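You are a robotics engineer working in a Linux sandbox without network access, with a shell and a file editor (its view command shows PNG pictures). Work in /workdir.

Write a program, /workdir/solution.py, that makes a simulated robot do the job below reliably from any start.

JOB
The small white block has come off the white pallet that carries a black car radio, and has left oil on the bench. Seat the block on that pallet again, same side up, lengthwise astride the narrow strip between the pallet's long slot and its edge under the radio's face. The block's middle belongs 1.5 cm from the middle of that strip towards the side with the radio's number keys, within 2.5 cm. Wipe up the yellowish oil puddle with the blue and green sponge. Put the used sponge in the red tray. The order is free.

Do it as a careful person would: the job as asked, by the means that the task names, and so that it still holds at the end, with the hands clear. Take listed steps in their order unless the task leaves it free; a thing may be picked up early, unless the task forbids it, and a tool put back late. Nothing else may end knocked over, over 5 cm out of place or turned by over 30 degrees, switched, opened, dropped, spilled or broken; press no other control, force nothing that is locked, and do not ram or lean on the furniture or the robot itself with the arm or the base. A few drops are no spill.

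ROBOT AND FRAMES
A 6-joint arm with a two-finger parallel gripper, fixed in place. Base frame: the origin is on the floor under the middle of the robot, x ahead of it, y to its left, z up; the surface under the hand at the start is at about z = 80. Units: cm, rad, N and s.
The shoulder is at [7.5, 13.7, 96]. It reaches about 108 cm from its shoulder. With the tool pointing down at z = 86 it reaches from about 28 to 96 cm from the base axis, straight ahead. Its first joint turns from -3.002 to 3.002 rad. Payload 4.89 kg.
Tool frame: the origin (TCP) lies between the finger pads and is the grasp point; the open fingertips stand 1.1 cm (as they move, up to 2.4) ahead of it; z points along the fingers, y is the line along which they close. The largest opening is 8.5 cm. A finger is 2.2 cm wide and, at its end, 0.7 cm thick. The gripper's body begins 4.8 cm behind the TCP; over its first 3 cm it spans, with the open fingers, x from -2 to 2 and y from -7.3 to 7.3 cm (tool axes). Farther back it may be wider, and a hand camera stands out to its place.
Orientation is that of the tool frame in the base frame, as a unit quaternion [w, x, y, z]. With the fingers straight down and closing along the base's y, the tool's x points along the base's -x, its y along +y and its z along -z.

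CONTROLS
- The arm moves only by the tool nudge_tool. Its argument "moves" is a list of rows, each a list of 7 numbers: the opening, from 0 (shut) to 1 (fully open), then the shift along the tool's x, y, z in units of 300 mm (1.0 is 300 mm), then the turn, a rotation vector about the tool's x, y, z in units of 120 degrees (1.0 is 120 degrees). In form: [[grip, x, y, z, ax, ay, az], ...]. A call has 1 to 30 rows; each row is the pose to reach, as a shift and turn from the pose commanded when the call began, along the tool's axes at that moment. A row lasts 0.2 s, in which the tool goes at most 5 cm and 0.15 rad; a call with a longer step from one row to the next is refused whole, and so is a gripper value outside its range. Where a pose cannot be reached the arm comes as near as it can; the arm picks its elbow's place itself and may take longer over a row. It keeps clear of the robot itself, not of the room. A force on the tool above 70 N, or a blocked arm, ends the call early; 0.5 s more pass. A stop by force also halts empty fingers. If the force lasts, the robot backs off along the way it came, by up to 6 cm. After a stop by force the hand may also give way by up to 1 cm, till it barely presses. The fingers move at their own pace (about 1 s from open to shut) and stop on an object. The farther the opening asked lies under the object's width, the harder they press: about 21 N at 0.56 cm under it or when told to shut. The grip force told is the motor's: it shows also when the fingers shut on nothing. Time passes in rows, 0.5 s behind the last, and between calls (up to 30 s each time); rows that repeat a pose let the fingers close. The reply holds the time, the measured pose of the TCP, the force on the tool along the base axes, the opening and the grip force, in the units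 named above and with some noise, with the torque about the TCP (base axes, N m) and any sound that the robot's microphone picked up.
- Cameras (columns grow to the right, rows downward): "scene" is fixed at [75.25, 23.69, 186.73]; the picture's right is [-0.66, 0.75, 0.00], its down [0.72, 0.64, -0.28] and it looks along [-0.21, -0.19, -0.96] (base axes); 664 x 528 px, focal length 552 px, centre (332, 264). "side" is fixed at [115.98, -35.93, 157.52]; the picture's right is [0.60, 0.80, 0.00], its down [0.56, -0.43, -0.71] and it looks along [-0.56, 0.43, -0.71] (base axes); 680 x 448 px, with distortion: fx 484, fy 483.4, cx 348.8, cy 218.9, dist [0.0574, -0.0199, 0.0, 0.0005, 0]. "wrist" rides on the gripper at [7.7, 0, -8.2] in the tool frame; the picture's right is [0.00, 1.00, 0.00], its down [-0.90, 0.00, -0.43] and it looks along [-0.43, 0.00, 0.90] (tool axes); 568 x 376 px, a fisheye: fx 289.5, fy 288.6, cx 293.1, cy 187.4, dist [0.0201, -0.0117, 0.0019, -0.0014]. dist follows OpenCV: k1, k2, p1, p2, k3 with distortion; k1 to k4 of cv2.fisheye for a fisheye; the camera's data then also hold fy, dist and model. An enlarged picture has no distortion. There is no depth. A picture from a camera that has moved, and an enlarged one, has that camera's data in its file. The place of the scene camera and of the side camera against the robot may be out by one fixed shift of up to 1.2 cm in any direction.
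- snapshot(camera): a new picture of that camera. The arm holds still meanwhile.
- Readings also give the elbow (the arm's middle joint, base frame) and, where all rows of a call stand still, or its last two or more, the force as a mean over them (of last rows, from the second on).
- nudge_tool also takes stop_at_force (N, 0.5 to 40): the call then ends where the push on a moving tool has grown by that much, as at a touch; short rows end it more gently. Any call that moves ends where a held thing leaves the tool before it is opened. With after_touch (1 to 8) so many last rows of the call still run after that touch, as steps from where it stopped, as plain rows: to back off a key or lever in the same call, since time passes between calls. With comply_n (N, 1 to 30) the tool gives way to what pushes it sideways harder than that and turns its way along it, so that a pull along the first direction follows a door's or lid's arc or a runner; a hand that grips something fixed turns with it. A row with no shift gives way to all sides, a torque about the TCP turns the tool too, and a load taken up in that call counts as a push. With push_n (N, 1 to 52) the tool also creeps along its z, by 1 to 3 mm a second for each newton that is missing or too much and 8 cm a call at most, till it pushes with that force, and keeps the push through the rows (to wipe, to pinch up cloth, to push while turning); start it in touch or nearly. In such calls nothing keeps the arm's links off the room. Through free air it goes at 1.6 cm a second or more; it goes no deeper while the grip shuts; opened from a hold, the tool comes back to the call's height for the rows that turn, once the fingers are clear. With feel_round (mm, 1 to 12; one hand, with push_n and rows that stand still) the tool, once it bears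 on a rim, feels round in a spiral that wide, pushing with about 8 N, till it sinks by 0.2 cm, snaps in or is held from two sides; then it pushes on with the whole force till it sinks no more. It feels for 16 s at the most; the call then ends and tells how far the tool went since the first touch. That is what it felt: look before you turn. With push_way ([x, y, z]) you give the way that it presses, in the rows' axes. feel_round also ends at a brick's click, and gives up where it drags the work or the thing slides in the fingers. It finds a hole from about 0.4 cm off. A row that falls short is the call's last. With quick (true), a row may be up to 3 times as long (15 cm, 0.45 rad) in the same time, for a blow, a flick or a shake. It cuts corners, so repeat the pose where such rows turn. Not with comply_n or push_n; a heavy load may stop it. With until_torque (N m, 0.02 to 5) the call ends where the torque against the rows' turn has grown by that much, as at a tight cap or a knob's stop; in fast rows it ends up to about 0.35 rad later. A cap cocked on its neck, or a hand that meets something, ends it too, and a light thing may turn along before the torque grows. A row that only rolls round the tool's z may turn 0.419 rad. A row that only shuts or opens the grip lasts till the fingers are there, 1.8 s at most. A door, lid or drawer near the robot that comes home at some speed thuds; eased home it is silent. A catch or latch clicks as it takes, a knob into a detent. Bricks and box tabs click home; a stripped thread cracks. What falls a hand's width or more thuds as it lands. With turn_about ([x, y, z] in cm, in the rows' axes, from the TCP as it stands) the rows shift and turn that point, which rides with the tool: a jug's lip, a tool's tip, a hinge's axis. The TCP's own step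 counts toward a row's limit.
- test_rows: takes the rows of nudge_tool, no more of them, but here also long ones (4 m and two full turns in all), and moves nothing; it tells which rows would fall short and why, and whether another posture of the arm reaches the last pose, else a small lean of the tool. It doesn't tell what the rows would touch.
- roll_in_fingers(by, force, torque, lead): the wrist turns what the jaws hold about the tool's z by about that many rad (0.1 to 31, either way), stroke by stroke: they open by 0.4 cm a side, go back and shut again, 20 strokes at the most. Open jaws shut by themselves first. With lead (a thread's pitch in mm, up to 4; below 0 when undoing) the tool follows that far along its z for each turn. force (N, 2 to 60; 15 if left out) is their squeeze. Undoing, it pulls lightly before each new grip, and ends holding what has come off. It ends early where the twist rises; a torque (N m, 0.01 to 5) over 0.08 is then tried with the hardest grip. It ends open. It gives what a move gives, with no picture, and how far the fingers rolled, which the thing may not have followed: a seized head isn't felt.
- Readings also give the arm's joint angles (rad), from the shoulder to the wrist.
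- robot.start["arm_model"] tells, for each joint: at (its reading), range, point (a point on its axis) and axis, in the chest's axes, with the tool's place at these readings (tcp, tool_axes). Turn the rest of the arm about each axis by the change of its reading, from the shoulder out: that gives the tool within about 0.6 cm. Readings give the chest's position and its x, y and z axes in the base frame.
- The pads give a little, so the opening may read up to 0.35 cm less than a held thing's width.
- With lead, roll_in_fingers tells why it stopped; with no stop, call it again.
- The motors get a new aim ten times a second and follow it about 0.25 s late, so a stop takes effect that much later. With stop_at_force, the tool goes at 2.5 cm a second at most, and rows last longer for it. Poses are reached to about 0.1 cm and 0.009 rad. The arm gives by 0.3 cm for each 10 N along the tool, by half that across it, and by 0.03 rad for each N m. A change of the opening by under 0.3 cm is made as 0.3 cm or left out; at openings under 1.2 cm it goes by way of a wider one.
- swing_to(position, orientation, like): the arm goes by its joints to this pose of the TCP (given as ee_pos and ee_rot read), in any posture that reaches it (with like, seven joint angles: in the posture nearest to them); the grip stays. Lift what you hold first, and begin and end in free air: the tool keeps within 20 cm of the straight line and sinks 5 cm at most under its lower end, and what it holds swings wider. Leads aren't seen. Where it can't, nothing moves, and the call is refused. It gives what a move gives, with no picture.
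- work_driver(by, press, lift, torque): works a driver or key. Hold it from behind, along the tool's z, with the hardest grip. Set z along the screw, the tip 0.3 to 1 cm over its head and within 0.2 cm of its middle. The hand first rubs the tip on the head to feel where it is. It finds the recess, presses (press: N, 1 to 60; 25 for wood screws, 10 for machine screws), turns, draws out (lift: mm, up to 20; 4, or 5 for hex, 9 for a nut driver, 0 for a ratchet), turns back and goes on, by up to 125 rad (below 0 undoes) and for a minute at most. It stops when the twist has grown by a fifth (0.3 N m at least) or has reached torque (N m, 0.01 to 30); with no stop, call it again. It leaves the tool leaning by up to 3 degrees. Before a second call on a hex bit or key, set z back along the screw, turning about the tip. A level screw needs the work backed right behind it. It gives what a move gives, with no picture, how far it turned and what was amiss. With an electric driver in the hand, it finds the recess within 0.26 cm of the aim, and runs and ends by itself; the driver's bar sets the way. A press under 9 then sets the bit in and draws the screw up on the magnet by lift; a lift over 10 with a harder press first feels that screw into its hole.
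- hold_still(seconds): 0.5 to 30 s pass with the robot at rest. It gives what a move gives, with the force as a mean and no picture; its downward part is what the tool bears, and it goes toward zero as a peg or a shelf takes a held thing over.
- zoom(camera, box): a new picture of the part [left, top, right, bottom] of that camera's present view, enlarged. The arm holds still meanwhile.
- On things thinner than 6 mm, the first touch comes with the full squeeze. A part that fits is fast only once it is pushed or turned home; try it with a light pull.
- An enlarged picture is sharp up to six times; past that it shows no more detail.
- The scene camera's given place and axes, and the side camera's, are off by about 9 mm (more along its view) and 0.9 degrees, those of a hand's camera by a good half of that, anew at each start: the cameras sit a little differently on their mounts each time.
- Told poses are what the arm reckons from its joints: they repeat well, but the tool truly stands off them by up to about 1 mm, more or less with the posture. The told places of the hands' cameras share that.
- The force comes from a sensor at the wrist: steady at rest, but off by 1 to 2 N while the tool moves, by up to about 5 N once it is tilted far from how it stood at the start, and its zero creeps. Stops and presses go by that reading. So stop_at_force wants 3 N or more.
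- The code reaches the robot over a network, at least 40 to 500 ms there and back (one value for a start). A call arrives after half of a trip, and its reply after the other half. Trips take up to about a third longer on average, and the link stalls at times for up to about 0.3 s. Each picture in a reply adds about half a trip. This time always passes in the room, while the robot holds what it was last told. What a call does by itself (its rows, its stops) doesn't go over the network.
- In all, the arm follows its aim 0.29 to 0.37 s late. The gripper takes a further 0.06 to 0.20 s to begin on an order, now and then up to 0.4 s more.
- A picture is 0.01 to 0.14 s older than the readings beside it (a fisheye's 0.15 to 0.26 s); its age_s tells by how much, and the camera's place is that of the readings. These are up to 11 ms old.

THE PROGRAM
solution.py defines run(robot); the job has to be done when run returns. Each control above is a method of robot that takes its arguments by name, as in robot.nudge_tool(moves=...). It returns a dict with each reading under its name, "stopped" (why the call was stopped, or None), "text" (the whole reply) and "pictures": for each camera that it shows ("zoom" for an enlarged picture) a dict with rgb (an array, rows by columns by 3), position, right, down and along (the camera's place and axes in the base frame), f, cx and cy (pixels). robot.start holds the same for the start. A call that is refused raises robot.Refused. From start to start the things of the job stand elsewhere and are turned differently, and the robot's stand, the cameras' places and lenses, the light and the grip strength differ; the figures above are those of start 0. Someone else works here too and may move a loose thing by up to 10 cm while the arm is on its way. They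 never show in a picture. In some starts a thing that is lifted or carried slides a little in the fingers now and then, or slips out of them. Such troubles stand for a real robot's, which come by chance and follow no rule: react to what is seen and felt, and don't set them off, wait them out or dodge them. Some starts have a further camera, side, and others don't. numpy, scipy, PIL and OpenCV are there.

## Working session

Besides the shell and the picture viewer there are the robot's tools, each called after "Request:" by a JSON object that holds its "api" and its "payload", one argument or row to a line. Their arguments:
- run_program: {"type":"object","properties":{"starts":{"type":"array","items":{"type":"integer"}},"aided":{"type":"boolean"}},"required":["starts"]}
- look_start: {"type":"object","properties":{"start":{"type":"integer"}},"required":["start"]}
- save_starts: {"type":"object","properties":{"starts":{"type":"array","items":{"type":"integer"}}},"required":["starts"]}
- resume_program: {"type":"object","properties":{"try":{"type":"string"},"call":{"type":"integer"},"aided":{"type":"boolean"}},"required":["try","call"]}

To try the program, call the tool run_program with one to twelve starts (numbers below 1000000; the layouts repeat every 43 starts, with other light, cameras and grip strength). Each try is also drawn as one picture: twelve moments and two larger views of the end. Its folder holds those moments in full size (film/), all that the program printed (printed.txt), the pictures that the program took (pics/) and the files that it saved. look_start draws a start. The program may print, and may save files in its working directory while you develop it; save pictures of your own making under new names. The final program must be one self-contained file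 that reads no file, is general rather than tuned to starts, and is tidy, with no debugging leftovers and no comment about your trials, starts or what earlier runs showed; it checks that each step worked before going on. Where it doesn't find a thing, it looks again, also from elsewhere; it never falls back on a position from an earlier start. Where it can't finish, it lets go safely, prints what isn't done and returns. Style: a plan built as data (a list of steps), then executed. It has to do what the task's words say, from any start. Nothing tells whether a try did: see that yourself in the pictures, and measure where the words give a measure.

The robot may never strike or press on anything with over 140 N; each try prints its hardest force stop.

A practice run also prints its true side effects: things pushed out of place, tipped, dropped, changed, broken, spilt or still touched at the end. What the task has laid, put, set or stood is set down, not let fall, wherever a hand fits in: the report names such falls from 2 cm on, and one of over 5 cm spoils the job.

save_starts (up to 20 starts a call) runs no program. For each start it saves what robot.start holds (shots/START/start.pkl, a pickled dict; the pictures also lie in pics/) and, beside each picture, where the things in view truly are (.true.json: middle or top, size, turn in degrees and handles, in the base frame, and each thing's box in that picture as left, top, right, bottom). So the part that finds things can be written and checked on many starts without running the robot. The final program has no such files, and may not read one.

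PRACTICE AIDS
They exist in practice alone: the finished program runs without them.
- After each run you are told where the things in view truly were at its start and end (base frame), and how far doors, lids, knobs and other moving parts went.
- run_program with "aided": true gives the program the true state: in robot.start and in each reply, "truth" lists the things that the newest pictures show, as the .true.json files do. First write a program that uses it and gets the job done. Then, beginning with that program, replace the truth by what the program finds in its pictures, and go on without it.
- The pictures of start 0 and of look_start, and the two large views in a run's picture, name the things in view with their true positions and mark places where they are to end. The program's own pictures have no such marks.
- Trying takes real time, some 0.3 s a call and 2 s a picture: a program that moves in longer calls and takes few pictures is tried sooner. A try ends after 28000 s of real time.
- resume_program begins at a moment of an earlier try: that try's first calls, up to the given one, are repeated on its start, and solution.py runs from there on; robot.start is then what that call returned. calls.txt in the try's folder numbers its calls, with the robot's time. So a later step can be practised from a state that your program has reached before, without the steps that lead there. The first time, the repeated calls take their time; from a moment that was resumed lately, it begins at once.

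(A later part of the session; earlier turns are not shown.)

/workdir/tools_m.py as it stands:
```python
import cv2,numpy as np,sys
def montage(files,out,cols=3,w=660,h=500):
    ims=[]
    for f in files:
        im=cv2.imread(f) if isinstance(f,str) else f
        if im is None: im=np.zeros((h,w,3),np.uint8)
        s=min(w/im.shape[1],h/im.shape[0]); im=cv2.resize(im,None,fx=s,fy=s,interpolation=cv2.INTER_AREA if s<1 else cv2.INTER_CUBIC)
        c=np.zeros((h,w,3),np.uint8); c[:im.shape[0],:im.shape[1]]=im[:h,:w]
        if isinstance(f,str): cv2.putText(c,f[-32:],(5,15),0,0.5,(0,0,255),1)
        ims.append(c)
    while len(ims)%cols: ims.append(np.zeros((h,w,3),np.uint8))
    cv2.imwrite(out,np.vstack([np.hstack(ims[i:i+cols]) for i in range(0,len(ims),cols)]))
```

```bash
cd /workdir && sed -n 1,380p dev/p4_job.py
```

```text
# ---------------------------------------------------------------- getting about and looking

Load = namedtuple("Load", "name points ignore heights")
NO_LOAD = Load(None, np.empty((0, 3)), (), (BENCH + 9, BENCH + 15, BENCH + 21))

OPEN_HAND_HIDES = ((-2.0, -0.28, 0.11), (0.28, 2.0, 0.11))
FULL_HAND_HIDES = ((-2.0, 2.0, 0.11),)
WHOLE_BENCH = Grid((20, 0, BENCH + 1), 105, 0.25)
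TOUR = ((-0.6, 46), (0, 66), (-0.6, 66), (0.3, 46), (0.6, 66), (1.3, 60), (-1.2, 60))
DETOURS = ((0, 0), (-5, 0), (0, 6), (0, -6), (5, 0), (-10, 0), (-7, 10), (-7, -10), (10, 0), (-18, 0))


def squared(hold):
    """The block's pose in the tool frame, centred and set square as the closing fingers leave it."""
    x, y = hold[:3, 0] * (1, 0, 1), np.sign(hold[:3, 1]) * (0, 1, 0)
    x /= np.linalg.norm(x)
    return np.vstack([np.column_stack([x, y, np.cross(x, y), hold[:3, 3] * (1, 0, 1)]), hold[3]])


def block_load(hold):
    return Load("block", place(hold, BLOCK_CORNERS), (), (BENCH + 1.5, BENCH + 5.0, BENCH + 7.0))


def sponge_load(hold, size):
    points = box_filling((-size[0] / 2, -size[1] / 2, 0), (size[0] / 2, size[1] / 2, size[2]), 1.6)
    return Load("sponge", place(hold, points), ("sponge", "oil"), (BENCH + 2.0, BENCH + 5.2, BENCH + 7.3))


def cheapest(options, what):
    """The choice of the cheapest of these (cost, choice) pairs."""
    cost, choice = min(options, key=lambda option: option[0], default=(math.inf, None))
    log("choose", what, round(cost, 2))
    if cost == math.inf:
        raise NoWay(f"there is no safe way to {what}")
    return choice


class Hand:
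    """Takes the tool and its load safely from place to place, and looks about with it."""

    def __init__(self, robot):
        self.robot = robot
        self.arm = Arm(robot)
        self.room = Surroundings()
        self.load = NO_LOAD
        self.mount = np.eye(4)
        self.lens = View(robot.start["pictures"]["wrist"])
        self.camera = np.linalg.inv(self.arm.pose) @ self.lens.told
        self.first_views = [View(picture, hidden=OPEN_HAND_HIDES if name == "wrist" else ())
                            for name, picture in robot.start["pictures"].items()]
        self.last_seen = {}

    def risk(self, poses, opening, load=NO_LOAD):
        if not self.arm.reaches(poses):
            return math.inf
        points = np.vstack([hand_points(opening), load.points])
        return self.room.risk(np.vstack([place(pose, points) for pose in poses]), load.ignore)

    @staticmethod
    def raised(pose, height, opening, load=NO_LOAD):
        """A pose drawn back along the fingers until fingers and load are above a height."""
        lowest = place(pose, np.vstack([fingertip_points(opening), load.points]))[:, 2].min()
        return drawn_back(pose, max(height - lowest, 0) / -pose[2, 2])

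    def route(self, start, goal, opening, load):
        """The risk and the poses of the best way up from a pose and over to above another."""
        best = (math.inf, None)
        ends = [self.room.from_seat(pose[:3, 3])[0] for pose in (start, goal)]
        for (rank, height), detour in product(enumerate(load.heights), DETOURS):
            cost = 0.25 * rank + 0.01 * math.hypot(*detour)
            if cost >= best[0]:
                continue
            first, last = (self.raised(pose, height, opening, load) for pose in (start, goal))
            middle = shifted(self.arm.blend(first, last, [0.5])[0], self.room.seat[:3, :2] @ detour)
            if load.name and any(detour) and self.room.from_seat(middle[:3, 3])[0] < min(*ends, -35):
                continue
            cost += self.risk(self.arm.between([first, middle, last], 2.0, 0.2), opening, load)
            if cost < best[0]:
                best = (cost, [first, middle, last])
        return best

    def travel(self, goal):
        """Goes to a pose in free air."""
        way = cheapest([self.route(self.arm.pose, goal, self.arm.opening, self.load)], "get there")
        if self.load.name is None:
            self.arm.move(*way, goal)
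        elif self.load.name == "sponge":
            self.arm.move(*way, goal, pace=2.5, turn=0.1)
        elif self.arm.move(*way, goal, pace=1.0, turn=0.08, stop_at_force=12.0):
            raise Setback("the hand met something on its way")

    def grasp(self, pose, squeeze, load):
        """Goes down to a pose from just above it and closes the fingers."""
        if self.arm.feel(pose, pace=0.5):
            if np.linalg.norm(self.arm.pose[:3, 3] - pose[:3, 3]) > 0.6:
                raise Setback(f"the fingers met something on their way down to the {load.name}")
            self.arm.move(drawn_back(self.arm.pose, 0.5))
        self.load = load
        self.arm.jaws(squeeze)
        if not self.arm.holds:
            raise Setback(f"the fingers missed the {load.name}")

    def lower(self, floor):
        """Sinks until the load or a finger touches; tells how high the load then should be."""
        def height(points):
            return place(self.arm.pose, points)[:, 2].min() - floor

        depth = max(height(self.load.points) + 0.6, height(fingertip_points(self.arm.width)) - 0.5)
        self.arm.feel(shifted(self.arm.pose, -depth * UP), pace=0.25 if self.load.name == "block" else 0.5)
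        return height(self.load.points)

    def release(self, opening):
        self.load = NO_LOAD
        self.arm.jaws(opening)

    def release_sponge(self, floor):
        """Opens wide and rises a little. If the sponge hangs on a fingertip, it is stripped off."""
        low = self.arm.pose
        for _ in range(3):
            self.release(FULL_OPENING)
            self.arm.move(shifted(low, 4.5 * UP), pace=1.0)
            top = Overhead(self.wide_view(), Grid((*low[:2, 3], floor + 3), 12, 0.25))
            log("sponge looks", top.sponge.sum() * top.grid.cell ** 2)
            if top.sponge.sum() * top.grid.cell ** 2 < 100:
                return
            depth = place(low, fingertip_points(FULL_OPENING))[:, 2].min() - floor - 1.2
            self.arm.feel(shifted(low, -depth * UP), pace=0.5)
            self.arm.jaws(SPONGE_SIZES[0][1] - 0.5)
        self.release(FULL_OPENING)

    def withdraw(self):
        """Draws the empty hand out along its fingers and opens it."""
        self.arm.move(drawn_back(self.arm.pose, 0.1), self.raised(self.arm.pose, BENCH + 9, self.arm.opening), pace=2.0)
        if self.arm.opening < FULL_OPENING:
            self.arm.jaws(FULL_OPENING)

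    def let_go(self):
        """Sets down what is held, on a clear place if it can be reached, and clears the hand."""
        self.arm.settle()
        if self.load.name:
            spotter = spot_blocks if self.load.name == "block" else spot_sponges
            if self.arm.holds:
                with suppress(Setback, self.robot.Refused):
                    pose = self.raised(self.arm.pose, self.load.heights[0], self.arm.opening, self.load)
                    spot = self.room.free_spots(pose[:3, 3], self.arm)[0]
                    self.travel(shifted(pose, (*(spot - pose[:3, 3])[:2], 0)))
                with suppress(Setback, self.robot.Refused):
                    self.lower(BENCH)
            self.last_seen[spotter] = np.array([*place(self.arm.pose, self.load.points).mean(axis=0)[:2], BENCH + 1])
        if self.load.name == "sponge":
            self.release_sponge(BENCH)
        elif self.load.name == "block":
            self.release(BLOCK_LENGTH + 1.7)
        self.withdraw()

    def vantage(self, target, standoff, yaw=None):
        """A pose that points the fingers at a target, as upright and as near to this yaw as can be."""
        bearing = self.arm.bearing(target)
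        yaw = bearing if yaw is None else yaw
        options = []
        for turn, lean, towards in product((0, 0.3, -0.3, 0.6, -0.6, 1.2, -1.2), np.arange(0, 0.76, 0.15),
                                           (bearing, yaw_of(self.room.seat))):
            cost = abs(turn) + lean
            if all(cost < option[0] for option in options):
                pose = drawn_back(tool_pose_towards(target, yaw + turn, lean, towards), standoff)
                options.append((cost + 3 * self.risk([pose], FULL_OPENING), pose))
        return cheapest(options, "look at it")

    def wide_view(self):
        self.arm.settle()
        full = self.load.name == "sponge"
        picture = self.robot.snapshot(camera="wrist")["pictures"]["wrist"]
        view = View(picture, self.mount, FULL_HAND_HIDES if full else OPEN_HAND_HIDES, full)
        if self.room.seat is not None:
            self.room.add(view)
        return view

    def view_from_above(self, target):
        aim = np.array([*target[:2], BENCH + 1]) - 2.5 * heading(self.arm.bearing(target))
        self.travel(self.vantage(aim, 22.0))
        return self.wide_view()

    def close_up(self, target, half):
        """An enlarged picture of what lies within half of a target."""
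        self.arm.settle()
        camera = self.arm.pose @ self.camera @ self.mount
        size = np.array(self.lens.rgb.shape[1::-1])
        half = min(self.lens.focal[0] * half / np.linalg.norm(target - camera[:3, 3]), size[1] / 2 - 1)
        centre = np.clip(self.lens.project(target, camera), half, size - 1 - half)
        box = [int(value) for value in (*(centre - half), *(centre + half))]
        return CloseUp(self.robot.zoom(camera="wrist", box=box)["pictures"]["zoom"], self.mount, target)

    def tour(self):
        """New pictures from all cameras, one set for each stop of the hand's tour over the bench."""
        middle = 0.0 if self.room.seat is None else self.arm.bearing(self.room.seat[:3, 3]) - 0.2
        fixed = [name for name in self.robot.start["pictures"] if name != "wrist"]
        for turn, radius in TOUR:
            stop = tool_pose(self.arm.shoulder + radius * heading(middle + turn) + 18 * UP, middle + turn, 0.1)
            if self.room.seat is None:
                self.arm.move(self.raised(self.arm.pose, BENCH + 24, FULL_OPENING), stop)
            else:
                with suppress(NoWay):
                    self.travel(stop)
            yield [self.wide_view()] + [View(self.robot.snapshot(camera=name)["pictures"][name]) for name in fixed]

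    def sightings(self, spotter):
        """Places where a thing may be: where it was seen last, then what the cameras suggest."""
        if spotter in self.last_seen:
            yield Spot(1.0, self.last_seen[spotter], None)
        for views in chain([] if spotter in self.last_seen else [self.first_views], self.tour()):
            spots = [spot for view in views for spot in spotter(Overhead(view, WHOLE_BENCH))
                     if self.within_reach(spot.position)]
            tried = []
            for spot in sorted(spots, key=lambda spot: -spot.score):
                if len(tried) < 3 and all(np.linalg.norm(spot.position - other) > 8 for other in tried):
                    tried.append(spot.position)
                    log("sighting", spotter.__name__, round(spot.score, 2), np.round(spot.position, 1))
                    yield spot

    def search(self, spotter, examine, name):
        """Examines one sighting after the other; gives the first thing that is confirmed."""
        for spot in self.sightings(spotter):
            with suppress(NoWay):
                found = examine(spot)
                if found is not None:
                    return found
        raise Setback(f"the {name} was not found")

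    def within_reach(self, position):
        """Whether a place is in the arm's range and, once the seat is known, on the bench before it."""
        if not 25 < self.arm.radius(position) < 112:
            return False
        if self.room.seat is None:
            return True
        x, y, _ = self.room.from_seat(position)
        return -60 < x < SLOT_FAR and abs(y) < 55


# ---------------------------------------------------------------- the block

class BlockWork:
    """Finds the pallet and the block, and brings the one onto the other."""

    OPENING, SQUEEZE = 6.7, BLOCK_LENGTH - 0.75
    SEATING_LEANS = (0.36, 0.28, 0.45)
    LEANS = np.arange(-0.72, 0.55, 0.12)
    BEFORE_SEAT = frame((-4.5, 0.0, 1.6))

    def __init__(self, hand):
        self.hand, self.arm, self.room = hand, hand.arm, hand.room
        self.calibrated = False
        self.block = self.views = self.destination = self.hold = None

    def pallet_is_measured(self):
        return self.calibrated

    def fit_pallet(self, standoff, turn, radius):
        slot = place(self.room.seat, PALLET.middle)
        self.hand.travel(self.hand.vantage(slot, standoff, yaw_of(self.room.seat) + turn))
        view = self.hand.close_up(slot, 8.0 + radius)
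        poses = [self.room.seat @ frame(turn=(0, 0, yaw)) for yaw in np.arange(-0.03, 0.031, 0.005) * radius]
        fit = recognise(PALLET, poses, view, radius, FREE, 3)[0]
        log("pallet", round(fit.share, 2), describe(fit.pose))
        return fit, view

    def examine_seat(self, spot):
        self.room.seat, seat = spot.detail, None
        try:
            fit, _ = self.fit_pallet(24.0, 0.0, 5.0)
            if fit.share > 0.75:
                seat = level((*fit.pose[:2, 3], BENCH), yaw_of(fit.pose))
        finally:
            self.room.seat = seat
        return seat

    def find_pallet(self):
        self.room.seat = None
        self.hand.search(spot_seats, self.examine_seat, "pallet with the radio")

    def measure_pallet(self):
        """Looks at the slot with the hand turned three ways, which also tells how its camera sits."""
        matches = []
        for turn in (0.7, -0.1, -0.9):
            fit, view = self.fit_pallet(13.0, turn, 2.0)
            if fit.share < 0.7:
                raise Setback("the pallet's slot could not be made out")
            matches.append(view.match(PALLET, fit.pose, 0.1))
        mount, seat, error = solve_mount(PALLET, matches, self.room.seat)
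        log("mount", np.round(mount[:3, 3], 2), np.round(turn_between(np.eye(4), mount), 4), describe(seat), round(error, 2))
        if error > 1.5:
            raise Setback("the views of the pallet's slot disagree")
        self.hand.mount, self.calibrated = mount, True
        self.room.seat = level((*seat[:2, 3], BENCH), yaw_of(seat))

    def shape_at(self, position):
        return BLOCK_BEHIND_RAIL if abs(self.room.from_seat(position)[0]) < 1.2 else BLOCK

    def block_candidates(self, view, position, radius):
        foot = np.array([*position[:2], self.room.ground(position)])
        poses = [resting_block(foot, yaw, roll) for roll in RESTING_ROLLS for yaw in np.arange(0, math.tau, 0.1)]
        fits = recognise(self.shape_at(position), poses, view, radius, FREE)
        return [fit for fit in fits if fit.share > 0.6 and fit.score > 3]

    def fit_block(self, poses, views):
        """The pose that best fits these views; one flat on the bench is preferred to a tilted one."""
        shape = self.shape_at(place(poses[0], BLOCK.middle))
        free = max((measure(shape, pose, views, FREE) for pose in poses), key=lambda fit: fit.score)
        roll = min(RESTING_ROLLS, key=lambda roll: abs(wrap(roll - roll_of(free.pose))))
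        flat = resting_block((*place(free.pose, BLOCK.middle)[:2], BENCH), yaw_of(free.pose), roll)
        flat = measure(shape, flat, views, RESTING)
        log("fits", round(free.score, 1), round(free.share, 2), describe_block(free.pose), "flat", round(flat.score, 1), round(flat.share, 2))
        return flat.pose if flat.score > 0.75 * free.score else free.pose

    def share_shown(self, block, view):
        """How much of the edges of a block at this pose shows in a view."""
        return measure(self.shape_at(place(block, BLOCK.middle)), block, [view], FIXED).share

    def is_supported(self, block):
        corners = place(block, BLOCK_CORNERS)
        return (corners[:, 2].min() > BENCH - 0.6 and (corners[:, 2] - self.room.ground(corners)).min() < 0.7
                and self.room.from_seat(corners)[:, 0].max() < RADIO_FACE + 1)

    def recognise_block(self, position):
        """Looks at a place from where the hand is and, if the block seems to be there, from the side."""
        first = self.hand.close_up(position, 8.0)
        fits = self.block_candidates(first, position, 5.0)
        log("first look", np.round(position, 1), [(round(f.score, 1), round(f.share, 2)) for f in fits[:2]])
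        if not fits:
            return None
        position = place(fits[0].pose, BLOCK.middle)
        bearing = self.arm.bearing(position)
        turn = 0.8 if wrap(yaw_of(fits[0].pose) - bearing) > 0 else -0.8
        self.hand.travel(self.hand.vantage(position, 12.0, bearing + turn))
        views = [first, self.hand.close_up(position, 5.0)]
        fits += self.block_candidates(views[1], position, 2.0)
        block = self.fit_block([fit.pose for fit in fits], views)
        share = min(self.share_shown(block, view) for view in views)
        log("two looks", round(share, 2), describe_block(block))
        return (block, views) if share > 0.73 and self.is_supported(block) else None

    def examine_block(self, spot):
        """Looks for the block at a spot, then at the white patches that show round it."""
        view = self.hand.view_from_above(spot.position)
        lookout = self.arm.pose
        others = spot_blocks(Overhead(view, Grid((*spot.position[:2], BENCH + 1.5), 22, 0.2)))
        log("others", [(round(other.score, 2), np.round(other.position[:2])) for other in others])
        others = [other for other in others if other.score > 0.04 and self.hand.within_reach(other.position)]
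        for candidate in [spot] + others[:2]:
            with suppress(NoWay):
                if not np.allclose(self.arm.pose, lookout, atol=0.1):
                    self.hand.travel(lookout)
                found = self.recognise_block(candidate.position)
                if found:
                    return found
        return None

    def find_block(self):
        self.block, self.views = self.hand.search(spot_blocks, self.examine_block, "block")
        self.hand.last_seen[spot_blocks] = place(self.block, BLOCK.middle)

    def block_is_seated(self):
        self.find_block()
        x, y, z = self.room.from_seat(self.block[:3, 3])
        askew = np.linalg.norm(turn_between(self.room.seat, self.block))
        log("seated?", round(x, 2), round(y, 2), round(z, 2), round(askew, 3))
        return abs(x + 0.1) < 0.3 and abs(y) < 1.2 and abs(z) < 0.3 and askew < 0.08

    def grip(self, block, flip, lean):
        """The tool pose that takes the block by its ends, as deep as the ground lets the fingertips go."""
        pose = tool_pose(place(block, BLOCK_GRIP), yaw_of(block) + flip, lean)
        pose = drawn_back(pose, fingertip(BLOCK_LENGTH) - 0.8)
        for _ in range(60):
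            tips = place(pose, fingertip_points(BLOCK_LENGTH))
            if (tips[:, 2] - self.room.ground(tips)).min() > 0.18:
                break
            pose = drawn_back(pose, 0.04)
        return pose

    def handling_risk(self, pose):
```

```bash
cd /workdir && sed -n 381,900p dev/p4_job.py; cat dev/p9_debug.py; cat build.py
```

```text
        return self.hand.risk([pose, drawn_back(pose, 4.5), drawn_back(pose, 9.5)], self.OPENING)

    def transfers(self):
        """Ways to move the block, as (cost, flip, lean, where it then is).

        It goes straight to the seat where the grip for that can be had. Otherwise it goes to a
        clear place, where it is stood up as far as the wrist can roll it, and faced to the seat.
        """
        roll = roll_of(self.block)
        if abs(roll) < 0.35:
            for rank, lean in enumerate(self.SEATING_LEANS):
                yield 0.2 * rank, 0.0, lean - roll, self.room.seat @ self.BEFORE_SEAT
        wanted = 0.0 if abs(roll) < 2.3 else -math.pi / 2
        spot = self.room.free_spots(self.block[:3, 3], self.arm)[0]
        for flip, taken, left in product((0.0, math.pi), self.LEANS, self.LEANS):
            rolled = roll + (taken - left) * math.cos(flip)
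            if abs(wrap(rolled - wanted)) < abs(wrap(roll - wanted)) + 0.07:
                cost = 1.5 + 3 * abs(wrap(rolled - wanted)) + 0.3 * (abs(taken) + abs(left))
                yield cost, flip, taken, resting_block(spot, yaw_of(self.room.seat), rolled)

    def plan_transfer(self):
        options = [(math.inf, None)]
        for cost, flip, lean, destination in sorted(self.transfers(), key=lambda transfer: transfer[0]):
            least = min(option[0] for option in options)
            if cost >= least:
                break
            grip = self.grip(self.block, flip, lean)
            hold = np.linalg.inv(grip) @ self.block
            goal = destination @ np.linalg.inv(hold)
            cost += self.handling_risk(grip) + self.handling_risk(goal)
            cost += 0.1 * abs(self.arm.posture(goal) - self.arm.posture(grip))[3]
            if cost < least:
                cost += self.hand.route(grip, goal, BLOCK_LENGTH, block_load(hold))[0]
                options.append((cost, (flip, lean, destination)))
        return cheapest(options, "take the block")

    def take_block(self):
        flip, lean, self.destination = self.plan_transfer()
        log("transfer", round(flip, 2), round(lean, 2), describe_block(self.destination))
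        self.hand.travel(drawn_back(self.grip(self.block, flip, lean), 4.5))
        self.arm.jaws(self.OPENING)
        view = self.hand.close_up(place(self.block, BLOCK.middle), 4.5)
        block = self.fit_block([self.block], self.views + [view])
        log("hover", round(self.share_shown(block, view), 2), describe_block(block))
        if self.share_shown(block, view) < 0.65:
            raise Setback("the block is no longer where it was")
        grip = self.grip(block, flip, lean + wrap(roll_of(self.block) - roll_of(block)) * math.cos(flip))
        self.arm.move(drawn_back(grip, 2.5), pace=1.0)
        self.hand.grasp(grip, self.SQUEEZE, block_load(np.linalg.inv(grip) @ block))
        self.hold = squared(np.linalg.inv(self.arm.pose) @ block)
        if abs(self.arm.width - BLOCK_LENGTH) > 0.45:
            raise Setback("the fingers hold the block askew")

    def carry_block(self):
        goal = self.destination @ np.linalg.inv(self.hold)
        self.hand.travel(self.hand.raised(goal, BENCH + 1.5, BLOCK_LENGTH, self.hand.load))

    def measure_hold(self):
        """Looks how the block sits in the fingers now, and whether the pallet has stayed put."""
        expected = self.arm.pose @ self.hold
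        view = self.hand.close_up(place(expected, BLOCK.middle), 4.5)
        poses = [nudged(expected, BLOCK.middle, np.array([0, 0, -sunk, 0, roll, 0]))
                 for sunk, roll in product((0, 0.3, 0.6, 0.9, 1.2), (-0.3, -0.15, 0, 0.15, 0.3))]
        fits = [measure(BLOCK, expected, [view], HELD)] + recognise(BLOCK, poses, view, 0.6, HELD)
        slid = [np.linalg.norm(place(fit.pose, BLOCK.middle) - place(expected, BLOCK.middle)) for fit in fits]
        distance, fit = max(zip(slid, fits), key=lambda pair: pair[1].score - pair[0] ** 2)
        log("hold", round(fit.share, 2), round(distance, 2), describe_block(fit.pose), "expected", describe_block(expected))
        if fit.share < 0.62 or distance > 1.8:
            raise Setback("the block could not be made out in the fingers")
        self.hold = squared(np.linalg.inv(self.arm.pose) @ fit.pose)
        self.hand.load = block_load(self.hold)

    def bring_to_seat(self):
        """Takes the leg over the rail and up to the pallet's edge, low enough to follow that edge down."""
        self.measure_hold()
        way = [self.room.seat @ frame((x, 0, z)) @ np.linalg.inv(self.hold)
               for x, z in ((-3.0, 1.3), (-0.7, 0.85), (0.45, 0.8), (0.0, 0.0))]
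        if self.hand.risk(way, BLOCK_LENGTH) == math.inf:
            raise Setback("the block sits too far askew in the fingers")
        if self.arm.move(*way[:2], pace=0.5, turn=0.05, stop_at_force=6.0):
            raise Setback("the block met something on its way to the seat")
        self.arm.feel(way[2], pace=0.1)
        log("edge at", np.round(self.room.from_seat((self.arm.pose @ self.hold)[:3, 3]), 2))

    def set_block_down(self):
        if self.room.from_seat(self.destination[:3, 3])[0] > RAIL_NEAR:
            self.bring_to_seat()
        height = self.hand.lower(BENCH)
        log("set down at", round(height, 2), describe_block(self.arm.pose @ self.hold))
        self.hand.last_seen[spot_blocks] = place(self.arm.pose @ self.hold, BLOCK.middle)
        self.hand.release(6.2)
        self.hand.withdraw()


# ---------------------------------------------------------------- the oil and the sponge

class SpongeWork:
    """Wipes up the oil and lays the sponge in the tray."""

    PRESSURE = 6.0

    def __init__(self, hand):
        self.hand, self.arm, self.room = hand, hand.arm, hand.room
        self.puddle = self.oil = self.tray = self.hold = self.size = None

    def fit_tray(self, view, near):
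        top = Overhead(view, Grid((*near[:2], BENCH + 3), 28, 0.2))
        covers = top.sponge | top.grid.morph(top.red, cv2.MORPH_CLOSE, 6.0)
        fit = fit_box(top, top.red, covers, TRAY_SIZE, near)
        log("tray", fit and (describe(fit.pose), round(fit.match, 2), round(fit.seen, 2)))
        if fit is None or fit.match < 0.8 or fit.seen < 0.03:
            return False
        self.tray = fit.pose
        self.hand.last_seen[spot_trays] = fit.pose[:3, 3]
        return True

    def examine_tray(self, spot):
        view = self.hand.view_from_above(spot.position)
        return view if self.fit_tray(view, spot.position) else None

    def find_tray(self):
        return self.hand.search(spot_trays, self.examine_tray, "red tray")

    def fit_sponge(self, view, near):
        top = Overhead(view, Grid((*near[:2], BENCH + 2), 22, 0.15))
        fits = [fit_box(top, top.sponge, top.red, size, spot.position)
                for spot in spot_sponges(top) for size in SPONGE_SIZES]
        fit = max(filter(None, fits), key=lambda fit: fit.match, default=None)
        log("sponge", fit and (describe(fit.pose), fit.size, round(fit.match, 2), round(fit.seen, 2)))
        if fit is None or fit.match < 0.75 or fit.seen < 0.4:
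            return None
        self.hand.last_seen[spot_sponges] = fit.pose[:3, 3]
        return fit

    def examine_sponge(self, spot):
        return self.fit_sponge(self.hand.view_from_above(spot.position), spot.position)

    def examine_puddle(self, spot):
        top = Overhead(self.hand.view_from_above(spot.position), Grid((*spot.position[:2], BENCH), 18, 0.15))
        puddles = [puddle for puddle in spot_puddles(top) if puddle.score > 0.15]
        log("puddles", [(round(p.score, 2), np.round(p.position, 1), np.round(np.ptp(p.detail, axis=0), 1)) for p in puddles])
        return max(puddles, key=lambda puddle: puddle.score).detail if puddles else None

    def pose_beside_puddle(self):
        """A pose from which the camera sees the puddle's place past the sponge in the fingers."""
        middle = np.array([*self.puddle.mean(axis=0), self.arm.pose[2, 3]])
        options = []
        for yaw, side in product(np.arange(0, math.tau, math.pi / 6), (12.0, -12.0)):
            pose = tool_pose(place(level(middle, yaw), (4.5, side, 0)), yaw)
            pose = self.hand.raised(pose, BENCH + 2.5, self.arm.opening, self.hand.load)
            change = self.arm.posture(pose) - self.arm.posture(self.arm.pose)
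            cost = 0.2 * abs(change[3]) + 0.03 * np.linalg.norm(pose[:3, 3] - self.arm.pose[:3, 3])
            cost += 0.2 * max(-42 - self.room.from_seat(pose[:3, 3])[0], 0)
            options.append((cost + self.hand.risk([pose], self.arm.opening, self.hand.load), pose))
        return cheapest(options, "look at the wiped place")

    def oil_is_gone(self):
        if self.puddle is None:
            self.puddle = self.oil = self.hand.search(spot_puddles, self.examine_puddle, "oil puddle")
            self.find_tray()
            return False
        middle = np.array([*self.puddle.mean(axis=0), BENCH])
        if self.hand.load.name:
            self.hand.travel(self.pose_beside_puddle())
            view = self.hand.wide_view()
        else:
            view = self.hand.view_from_above(middle)
        grid = Grid(middle, 16, 0.15)
        top = Overhead(view, grid)
        place_of_puddle = cv2.fillConvexPoly(np.zeros(grid.shape, np.uint8),
                                             np.round(grid.pixels(self.puddle)).astype(np.int32), 1) > 0
        left = grid.morph(top.oil(), cv2.MORPH_OPEN, 0.45) & grid.morph(place_of_puddle, cv2.MORPH_DILATE, 6.0)
        log("oil left", round(left.sum() * grid.cell ** 2, 2), "seen", round(top.seen[place_of_puddle].mean(), 2))
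        if left.sum() * grid.cell ** 2 > 0.3:
            self.oil = grid.points[left][:, :2]
            return False
        return top.seen[place_of_puddle].mean() > 0.85

    def sponge_grip(self, sponge):
        """The tool pose that takes the sponge across its width, and how wide to open for it."""
        options = []
        for flip, along, spare, lean in product((0, math.pi), (0, 1, -1, 2, -2), (2.5, 1.2, 0.6), (0, 0.2, -0.2)):
            cost = 0.2 * abs(along) + 0.2 * (2.5 - spare) + 3 * abs(lean)
            pose = tool_pose(place(sponge.pose, (along, 0, 3.1)), yaw_of(sponge.pose) + flip, lean)
            cost += 0.1 * abs(self.arm.posture(pose)[3])
            if all(cost < option[0] for option in options):
                opening = min(sponge.size[1] + spare, FULL_OPENING)
                way = [pose, drawn_back(pose, 8.0)]
                cost += self.hand.risk(way, opening, NO_LOAD._replace(ignore=("sponge", "oil")))
                if self.tray is not None and self.inside_tray(sponge.pose[:3, 3]):
                    cost = 0.0 if self.arm.reaches(way) else math.inf
                    cost += 0.1 * abs(along) - min(self.tray_clearance(place(pose, hand_points(opening))), 0.3)
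                options.append((cost, (pose, opening)))
        return cheapest(options, "take the sponge")

    def take_sponge(self):
        if self.hand.load.name:
            return
        first = self.hand.search(spot_sponges, self.examine_sponge, "sponge")
        grip, opening = self.sponge_grip(first)
        self.hand.travel(drawn_back(grip, 8.0))
        sponge = self.fit_sponge(self.hand.wide_view(), first.pose[:3, 3])
        if sponge is None or np.linalg.norm(sponge.pose[:3, 3] - first.pose[:3, 3]) > 2.0:
            raise Setback("the sponge is no longer where it was")
        grip, opening = self.sponge_grip(sponge)
        self.arm.move(drawn_back(grip, 8.0))
        if opening < FULL_OPENING:
            self.arm.jaws(opening)
        self.arm.move(drawn_back(grip, 3.5))
        self.hold, self.size = np.linalg.inv(grip) @ sponge.pose, sponge.size
        self.hand.grasp(grip, 0.75 * self.size[1], sponge_load(self.hold, self.size))
        self.arm.move(shifted(self.arm.pose, 2.0 * UP), pace=1.0)

    def plan_strokes(self):
        """The tool's way to and fro over the oil, with the sponge's long side leading."""
        options = []
        for yaw in np.arange(0, math.tau, math.pi / 12):
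            across, along = self.oil @ heading(yaw)[:2], self.oil @ heading(yaw + math.pi / 2)[:2]
            spare = max(np.ptp(across) - self.size[0] + 2.0, 0)
            lanes = (across.min() + across.max()) / 2 + np.linspace(-spare, spare, 3) / 2
            ends = along.min() - self.size[1] / 2 - 0.7, along.max() + self.size[1] / 2 + 0.7
            for first, last in (ends, ends[::-1]):
                stops = [(lanes[0], first), (lanes[0], last), (lanes[2], last), (lanes[2], first),
                         (lanes[1], first), (lanes[1], last)]
                way = [level((0, 0, BENCH), yaw) @ frame((x, y, 0)) @ np.linalg.inv(self.hold) for x, y in stops]
                change = self.arm.posture(way[0]) - self.arm.posture(self.arm.pose)
                cost = 0.1 * abs(change[3]) + 0.01 * np.linalg.norm(way[0][:3, 3] - self.arm.pose[:3, 3])
                cost += 0.1 * spare + 0.2 * max(-46 - min(self.room.from_seat(pose[:3, 3])[0] for pose in way), 0)
                cost += self.hand.risk(self.arm.between(way[1::-1] + way[2:4], 2.0, 0.2), self.arm.opening, self.hand.load)
                options.append((cost, way))
        return cheapest(options, "wipe")

    def wipe(self):
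        way = self.plan_strokes()
        self.hand.travel(shifted(way[0], 2.0 * UP))
        if self.hand.lower(BENCH) > 1.9:
            raise Setback("the sponge met something above the bench")
        for pose in way[1:]:
            self.arm.move(shifted(pose, UP * (self.arm.pose[2, 3] - pose[2, 3])), pace=1.0, push_n=self.PRESSURE)
        self.arm.move(shifted(way[-1], 2.0 * UP), pace=1.0)

    def inside_tray(self, position):
        return (abs(place(np.linalg.inv(self.tray), position)[:2]) < np.array(TRAY_SIZE[:2]) / 2).all()

    def tray_clearance(self, points):
        """How far points over the tray keep from its walls."""
        local = place(np.linalg.inv(self.tray), points)
        inward = (np.array(TRAY_SIZE[:2]) / 2 - TRAY_WALL - abs(local[:, :2])).min(axis=1)
        return np.maximum(inward, local[:, 2] - TRAY_SIZE[2]).min()

    def pose_over_tray(self):
        """The pose from which the sponge sinks into the tray with the most room and the least lean."""
        points = np.vstack([hand_points(FULL_OPENING), self.hand.load.points])
        points, middle = points[points[:, 2] > -9], self.tray[:3, 3]
        options = []
        for lean, turn in product(np.arange(0, 0.65, 0.08), np.arange(0, math.tau, math.pi / 12)):
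            pose = tool_pose_towards(middle, yaw_of(self.tray) + turn, lean, self.arm.bearing(middle))
            sponge = place(pose, self.hand.load.points)
            pose = shifted(pose, middle - (*sponge.mean(axis=0)[:2], sponge[:, 2].min() - TRAY_WALL))
            cost = lean + 0.03 * abs(self.arm.posture(pose) - self.arm.posture(self.arm.pose))[3]
            for x, y in product(range(-3, 4), (-0.5, 0, 0.5)):
                low = shifted(pose, self.tray[:3, :2] @ (x, y))
                high = shifted(low, UP * (TRAY_SIZE[2] + 1.5))
                if self.arm.reaches([low, high]):
                    room = min(self.tray_clearance(place(low, points)), 1.2)
                    options.append((cost + 0.02 * abs(x) - room, high))
        return cheapest(options, "reach into the tray")

    def carry_to_tray(self):
        """Carries the sponge low until it is near the tray, then over it, and looks that it is still there."""
        if self.tray is None:
            raise Setback("the tray's place is not known")
        away = (self.arm.pose[:3, 3] - self.tray[:3, 3]) * (1, 1, 0)
        if np.linalg.norm(away) > 24:
            near = shifted(self.arm.pose, away * (19 / np.linalg.norm(away) - 1))
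            if self.hand.risk([near], self.arm.opening, self.hand.load) == 0:
                self.hand.travel(near)
        for _ in range(3):
            self.hand.travel(self.pose_over_tray())
            tray = self.tray
            if not self.fit_tray(self.hand.wide_view(), tray[:3, 3]):
                break
            corners = box_points(TRAY_SIZE)
            gaps = np.linalg.norm(place(tray, corners)[:, None] - place(self.tray, corners), axis=2).min(axis=1)
            if gaps.max() < 1.0:
                self.tray = tray
                return
        self.tray = None
        raise Setback("the tray is no longer where it was")

    def lay_sponge_down(self):
        height = self.hand.lower(BENCH + TRAY_WALL)
        log("sponge down at", round(height, 2))
        if height > 2.2:
            raise Setback("the sponge caught on the tray's rim")
        self.hand.last_seen[spot_sponges] = self.tray[:3, 3]
        self.hand.release_sponge(BENCH + TRAY_WALL)
        self.arm.move(shifted(self.arm.pose, 2.5 * UP), pace=1.0)
        self.hand.withdraw()

    def sponge_is_in_tray(self):
        if self.hand.load.name:
            return False
        view = self.find_tray()
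        grid = Grid((*self.tray[:2, 3], BENCH + TRAY_SIZE[2]), 16, 0.2)
        sponge = grid.morph(Overhead(view, grid).sponge, cv2.MORPH_OPEN, 1.0)
        beyond = (abs(place(np.linalg.inv(self.tray), grid.points)[..., :2]) - np.array(TRAY_SIZE[:2]) / 2).max(axis=2)
        within, over = ((sponge & part).sum() * grid.cell ** 2 for part in (beyond < 0.3, abs(beyond - 1) < 0.7))
        log("sponge in tray", round(within, 1), round(over, 1))
        return within > 15 and over < 1.5


# ---------------------------------------------------------------- the plan

Step = namedtuple("Step", "goal holds actions tries vital", defaults=(False,))


def make_plan(hand):
    """Each step has a check, and actions that are repeated until that check holds."""
    block, sponge = BlockWork(hand), SpongeWork(hand)
    seat_block = [block.take_block, block.carry_block, block.set_block_down]
    return [
        Step("the pallet is found and measured", block.pallet_is_measured,
             [block.find_pallet, block.measure_pallet], tries=3, vital=True),
        Step("the block is seated on the pallet", block.block_is_seated, seat_block, tries=12),
        Step("the oil is wiped up", sponge.oil_is_gone, [sponge.take_sponge, sponge.wipe], tries=7),
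        Step("the sponge lies in the red tray", sponge.sponge_is_in_tray,
             [sponge.take_sponge, sponge.carry_to_tray, sponge.lay_sponge_down], tries=6),
        Step("the block is in its seat at the end", block.block_is_seated, seat_block, tries=3),
    ]


def carry_out(step, hand):
    """Tells whether the step's goal holds. After any setback the hand lets go before it tries again."""
    for tries_left in range(step.tries, -1, -1):
        try:
            if step.holds():
                return True
            for action in step.actions if tries_left else ():
                action()
        except Exception as setback:
            print(f"setback: {setback}")
            log(trace(setback))
            with suppress(Setback, hand.robot.Refused):
                hand.let_go()
    return False


def run(robot):
    hand = Hand(robot)
    plan, done = make_plan(hand), []
    for step in plan:
        if carry_out(step, hand):
            done.append(step)
        elif step.vital:
            break
    with suppress(Setback, robot.Refused):
        hand.let_go()
    for step in plan:
        print(f"{'done' if step in done else 'NOT done'}: {step.goal}")


import time as _time
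_LOG = open("log.txt", "w")
def log(*a):
    print(*a, file=_LOG, flush=True)
def trace(e):
    import traceback
    if isinstance(e, Setback): return ""
    _print("EXCEPTION", repr(e))
    return traceback.format_exc()
def describe(p):
    if p[2, 2] < 0:
        return "%s yaw %.2f lean %.2f side %.2f" % (np.round(p[:3, 3], 2), *tool_angles(p))
    return "%s yaw %.1f" % (np.round(p[:3, 3], 2), math.degrees(yaw_of(p)))
def describe_block(p):
    return "%s yaw %.1f roll %.1f pitch %.1f" % (np.round(place(p, BLOCK.middle), 2), math.degrees(wrap(yaw_of(p) - math.pi / 2)), math.degrees(roll_of(p)), math.degrees(p[2, 1]))
class _Spy:
    def __init__(s, robot): s.r = robot; s.n = 0; s.pics = 0
    def __getattr__(s, k):
        f = getattr(s.r, k)
        if k not in ("nudge_tool", "snapshot", "zoom", "hold_still"): return f
        def g(**kw):
            r = f(**kw); s.n += 1
            if k in ("snapshot", "zoom"):
                import pickle
                s.pics += 1
                pickle.dump({"pictures": r["pictures"], "truth": r.get("truth")}, open("p%02d.pkl" % s.pics, "wb"))
                log("PIC", s.pics, "call", s.n, k, kw, [(t["name"][:8], t.get("centre"), t.get("yaw"), t.get("tilt")) for t in r.get("truth") or [] if t["name"] in ("small white edge block", "sponge", "reject tray")])
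            elif k == "nudge_tool" and (r["stopped"] or "stop_at_force" in kw or "push_n" in kw or "ound" in r["text"]):
                log("   call", s.n, "t", r["time_s"], "F", r["ft_force"], [l for l in r["text"].splitlines() if "ound" in l])
            return r
        return g
_run = run
_print = print
def print(*a, **k):
    if "file" not in k: log("PRINT", *a)
    _print(*a, **k)
def run(robot):
    t = _time.process_time()
    _run(_Spy(robot))
    log("cpu", _time.process_time() - t)
import sys,re
parts=''.join(open(f'dev/{p}.py').read().rstrip('\n')+'\n\n' for p in ('p1_head','p2_edges','p3_arm','p4_job')).rstrip('\n')+'\n'
if 'final' in sys.argv: parts=''.join(l for l in parts.splitlines(True) if not re.match(r'\s*log\(',l))
else: parts+=open('dev/p9_debug.py').read()
open('solution.py','w').write(parts); compile(parts,'solution.py','exec'); print(len(parts.splitlines()),'lines')
```

```bash
cd /workdir && cat dev/t_lib.py; cat dev/t_blk2.py; cat show.py; cat digest.py; ls runs | tail -30
```

```text
import sys,pickle,json,time,glob,re,os; sys.path.insert(0,'/workdir')
os.chdir('/workdir/tmp'); exec(open('../solution.py').read()); os.chdir('/workdir')
from tools_m import montage
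def rdir(r):
    r,_,s=str(r).partition('.'); return glob.glob(f'runs/{int(r):03d}_start{s or "*"}')[0]
def mount_of(r):
    l=[l for l in open(rdir(r)+'/log.txt') if l.startswith('mount')][-1]; a,b=[np.array(x.split(),float) for x in re.findall(r'\[([^\]]*)\]',l)[:2]]; return frame(a,b)
def seat_of(r):
    l=[l for l in open(rdir(r)+'/log.txt') if l.startswith('mount')][-1]; a=np.array(re.findall(r'\[([^\]]*)\]',l)[2].split(),float); return level((*a[:2],80),math.radians(float(l.split('yaw')[1].split()[0])))
def pic(r,n):
    d=pickle.load(open(f'{rdir(r)}/p{n:02d}.pkl','rb')); return list(d['pictures'].values())[0],{t['name']:t for t in d['truth'] or []}
def true_block(T):
    b=T['small white edge block']; p=level(b['centre'],math.radians(b['yaw']+90))@frame(turn=(0,math.radians(b['tilt']),0)); return p@frame(-BLOCK.middle)
def closeup(r,n,target=None):
    c,T=pic(r,n); p=true_block(T) if target is None else None
    return CloseUp(c,mount_of(r),place(p,BLOCK.middle) if target is None else np.array(target)),p
def draw(v,shape,pose,txt=''):
    im=np.ascontiguousarray(v.rgb[...,::-1].astype('u1')); m=v.match(shape,pose,.08); i,px,n=shape.drawn(pose,v)
    for p,w in zip(px,m.weights/shape.lengths[i]): cv2.circle(im,tuple(np.round(p).astype(int)),2,(0,200,0) if w>.5 else (0,0,255),-1)
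    cv2.putText(im,txt,(5,25),0,.8,(255,0,0),2); return im
exec(open('dev/t_lib.py').read())
def pairs(r):
    L=open(rdir(r)+'/log.txt').read().splitlines(); out=[]; z=[]
    for l in L:
        if l.startswith('PIC') and 'zoom' in l: z.append(int(l.split()[1]))
        if l.startswith('two looks') and float(re.findall(r'[\d.]+(?=\))',l)[1])>.8: out.append(z[-2:])
    return out
for r in sys.argv[1:]:
  seat=seat_of(r)
  for a,b in pairs(r):
    (v1,p),(v2,_)=closeup(r,a),closeup(r,b); pos=place(p,BLOCK.middle); foot=np.array([*pos[:2],80]); sx=place(np.linalg.inv(seat),pos)[0]; S=BLOCK if abs(sx)>1.2 else BLOCK_BEHIND_RAIL
    poses=[resting_block(foot, yaw, roll) for roll in RESTING_ROLLS for yaw in np.arange(0, math.tau, 0.1)]
    fits=recognise(S,poses,v1,5,FREE)+recognise(S,poses,v2,2,FREE)
    free=sorted((measure(S,f.pose,[v1,v2],FREE) for f in fits),key=lambda f:-f.score)
    q=free[0].pose; m=place(q,BLOCK.middle); roll=min(RESTING_ROLLS,key=lambda r:abs(wrap(r-roll_of(q))))
    rest=[measure(S,resting_block((*m[:2],80),yaw_of(q),roll),[v1,v2],RESTING)]
    e=lambda f:'%.1f %.2f d%s yaw%.1f roll %.0f'%(f.score,f.share,np.round((place(f.pose,BLOCK.middle)-pos)@seat[:3,:3],2),math.degrees(wrap(yaw_of(f.pose)-yaw_of(p))),math.degrees(roll_of(f.pose)))
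    print(r,a,'x%.0f tilt%.0f'%(sx,math.degrees(roll_of(p))),'| R',e(rest[0]),'| F',e(free[0]))
import sys,re,pickle,glob
sys.path.insert(0,'.')
from tools_m import montage
import cv2,numpy as np
r,_,s=sys.argv[1].partition('.'); d=glob.glob(f'runs/{int(r):03d}_start{s or "*"}')[0]
if len(sys.argv)>2 and sys.argv[2]=='p':
    ims=[]
    for n in sys.argv[3:]:
        p=list(pickle.load(open(f'{d}/p{int(n):02d}.pkl','rb'))['pictures'].values())[0]; im=np.ascontiguousarray(p['rgb'][...,::-1]); cv2.putText(im,n,(5,30),0,1,(0,0,255),2); ims.append(im)
    c=min(len(ims),3 if len(ims)<=9 else 4); montage(ims,'tmp/a.png',c,500 if c<4 else 420,500 if max(i.shape[0] for i in ims)>400 and c<4 else 420 if c==4 else 335)
else:
    for l in open(f'{d}/log.txt'):
        l=re.sub(r'np.float\d+\(([^)]*)\)',r'\1',l.rstrip()); l=l.replace("{'camera': 'wrist'}",'').replace('the force on the tool changed by as much as was asked; the commanded pose now lies on the row\'s line, as far along as the tool got','TOUCH').replace("'stop_at_force'",'g')
        l=re.sub(r"\{'camera': 'wrist', 'box': [^}]*\}",'',l).replace(', None, None','').replace("'small wh', ",'B').replace("'sponge', ",'S').replace("'reject t', ",'T')
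        if 'all' not in sys.argv: l=re.sub(r', \(S\[.*','',l) if 'zoom' in l else l
        if 'all' not in sys.argv and (re.match(r'choose (get|look).* 0\.\d+$',l) or l.startswith('jaws 8.5') or (l.startswith('move') and l.endswith('None') and 'push' not in l) or (l.startswith('   call') and l.endswith('[]'))): continue
        if l.strip() and ('all' in sys.argv or not l.startswith(('fits','others','pallet','choose look'))): print(l[:190])
import sys,re,glob
for r in sys.argv[1:]:
  for d in sorted(glob.glob(f'runs/{int(r):03d}_start*'),key=lambda d:int(d.split('start')[1])):
    L=[re.sub(r'np.float\d+\(([^)]*)\)',r'\1',l.rstrip()) for l in open(d+'/log.txt')]
    g=lambda p,f:[f(l) for l in L if l.startswith(p)]
    w=lambda i:(lambda l:l.split()[i])
    out=[d.split('start')[1]+':','pal',min(g('pallet',w(1)),default='-'),'err',*g('mount',w(-1)),
      '2look',*g('two looks',w(2)),'hov',*g('hover',w(1)),'hold',*g('hold',lambda l:'/'.join(l.split()[1:3])),
      'edge',*g('edge at',lambda l:re.findall(r'-?[\d.]+',l)[0]),'down',*g('set down',w(3)),'seat',*[l.split()[1]+'/'+l.split()[4] for l in L if l.startswith('seated?') and abs(float(l.split()[1]))<3],
      '| oil',*g('oil left',lambda l:l.split()[2]+'/'+l.split()[4]),'sp',min(g('sponge (',lambda l:l.split()[-2][:-1]),default='-'),'tray',min(g('tray (',lambda l:l.split()[-2][:-1]),default='-'),*g('choose reach',w(-1)),'dn',*g('sponge down',w(-1)),'look',*g('sponge looks',lambda l:l.split()[-1][:3]),'in',*g('sponge in tray',lambda l:'/'.join(l.split()[3:])),
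      '| risky',*[l.split()[1]+':'+l.split()[-1] for l in L if l.startswith('choose') and float(l.split()[-1])>(1.6 if l.split()[1] in('look',) else 0.9) and not (l.startswith('choose take the block') and 1.5<float(l.split()[-1])<2.2)],'cpu',*g('cpu',lambda l:l.split()[1].split('.')[0])]
    print(' '.join(out))
003_start0
004_start0
005_start0
007_start1
008_start0
008_start1
008_start2
009_start3
009_start4
009_start5
009_start6
010_start6
011_start6
012_start6
013_start6
014_start10
014_start3
014_start6
014_start7
014_start8
014_start9
015_start11
015_start12
015_start13
015_start14
015_start15
015_start16
015_start17
015_start18
015_start19
```

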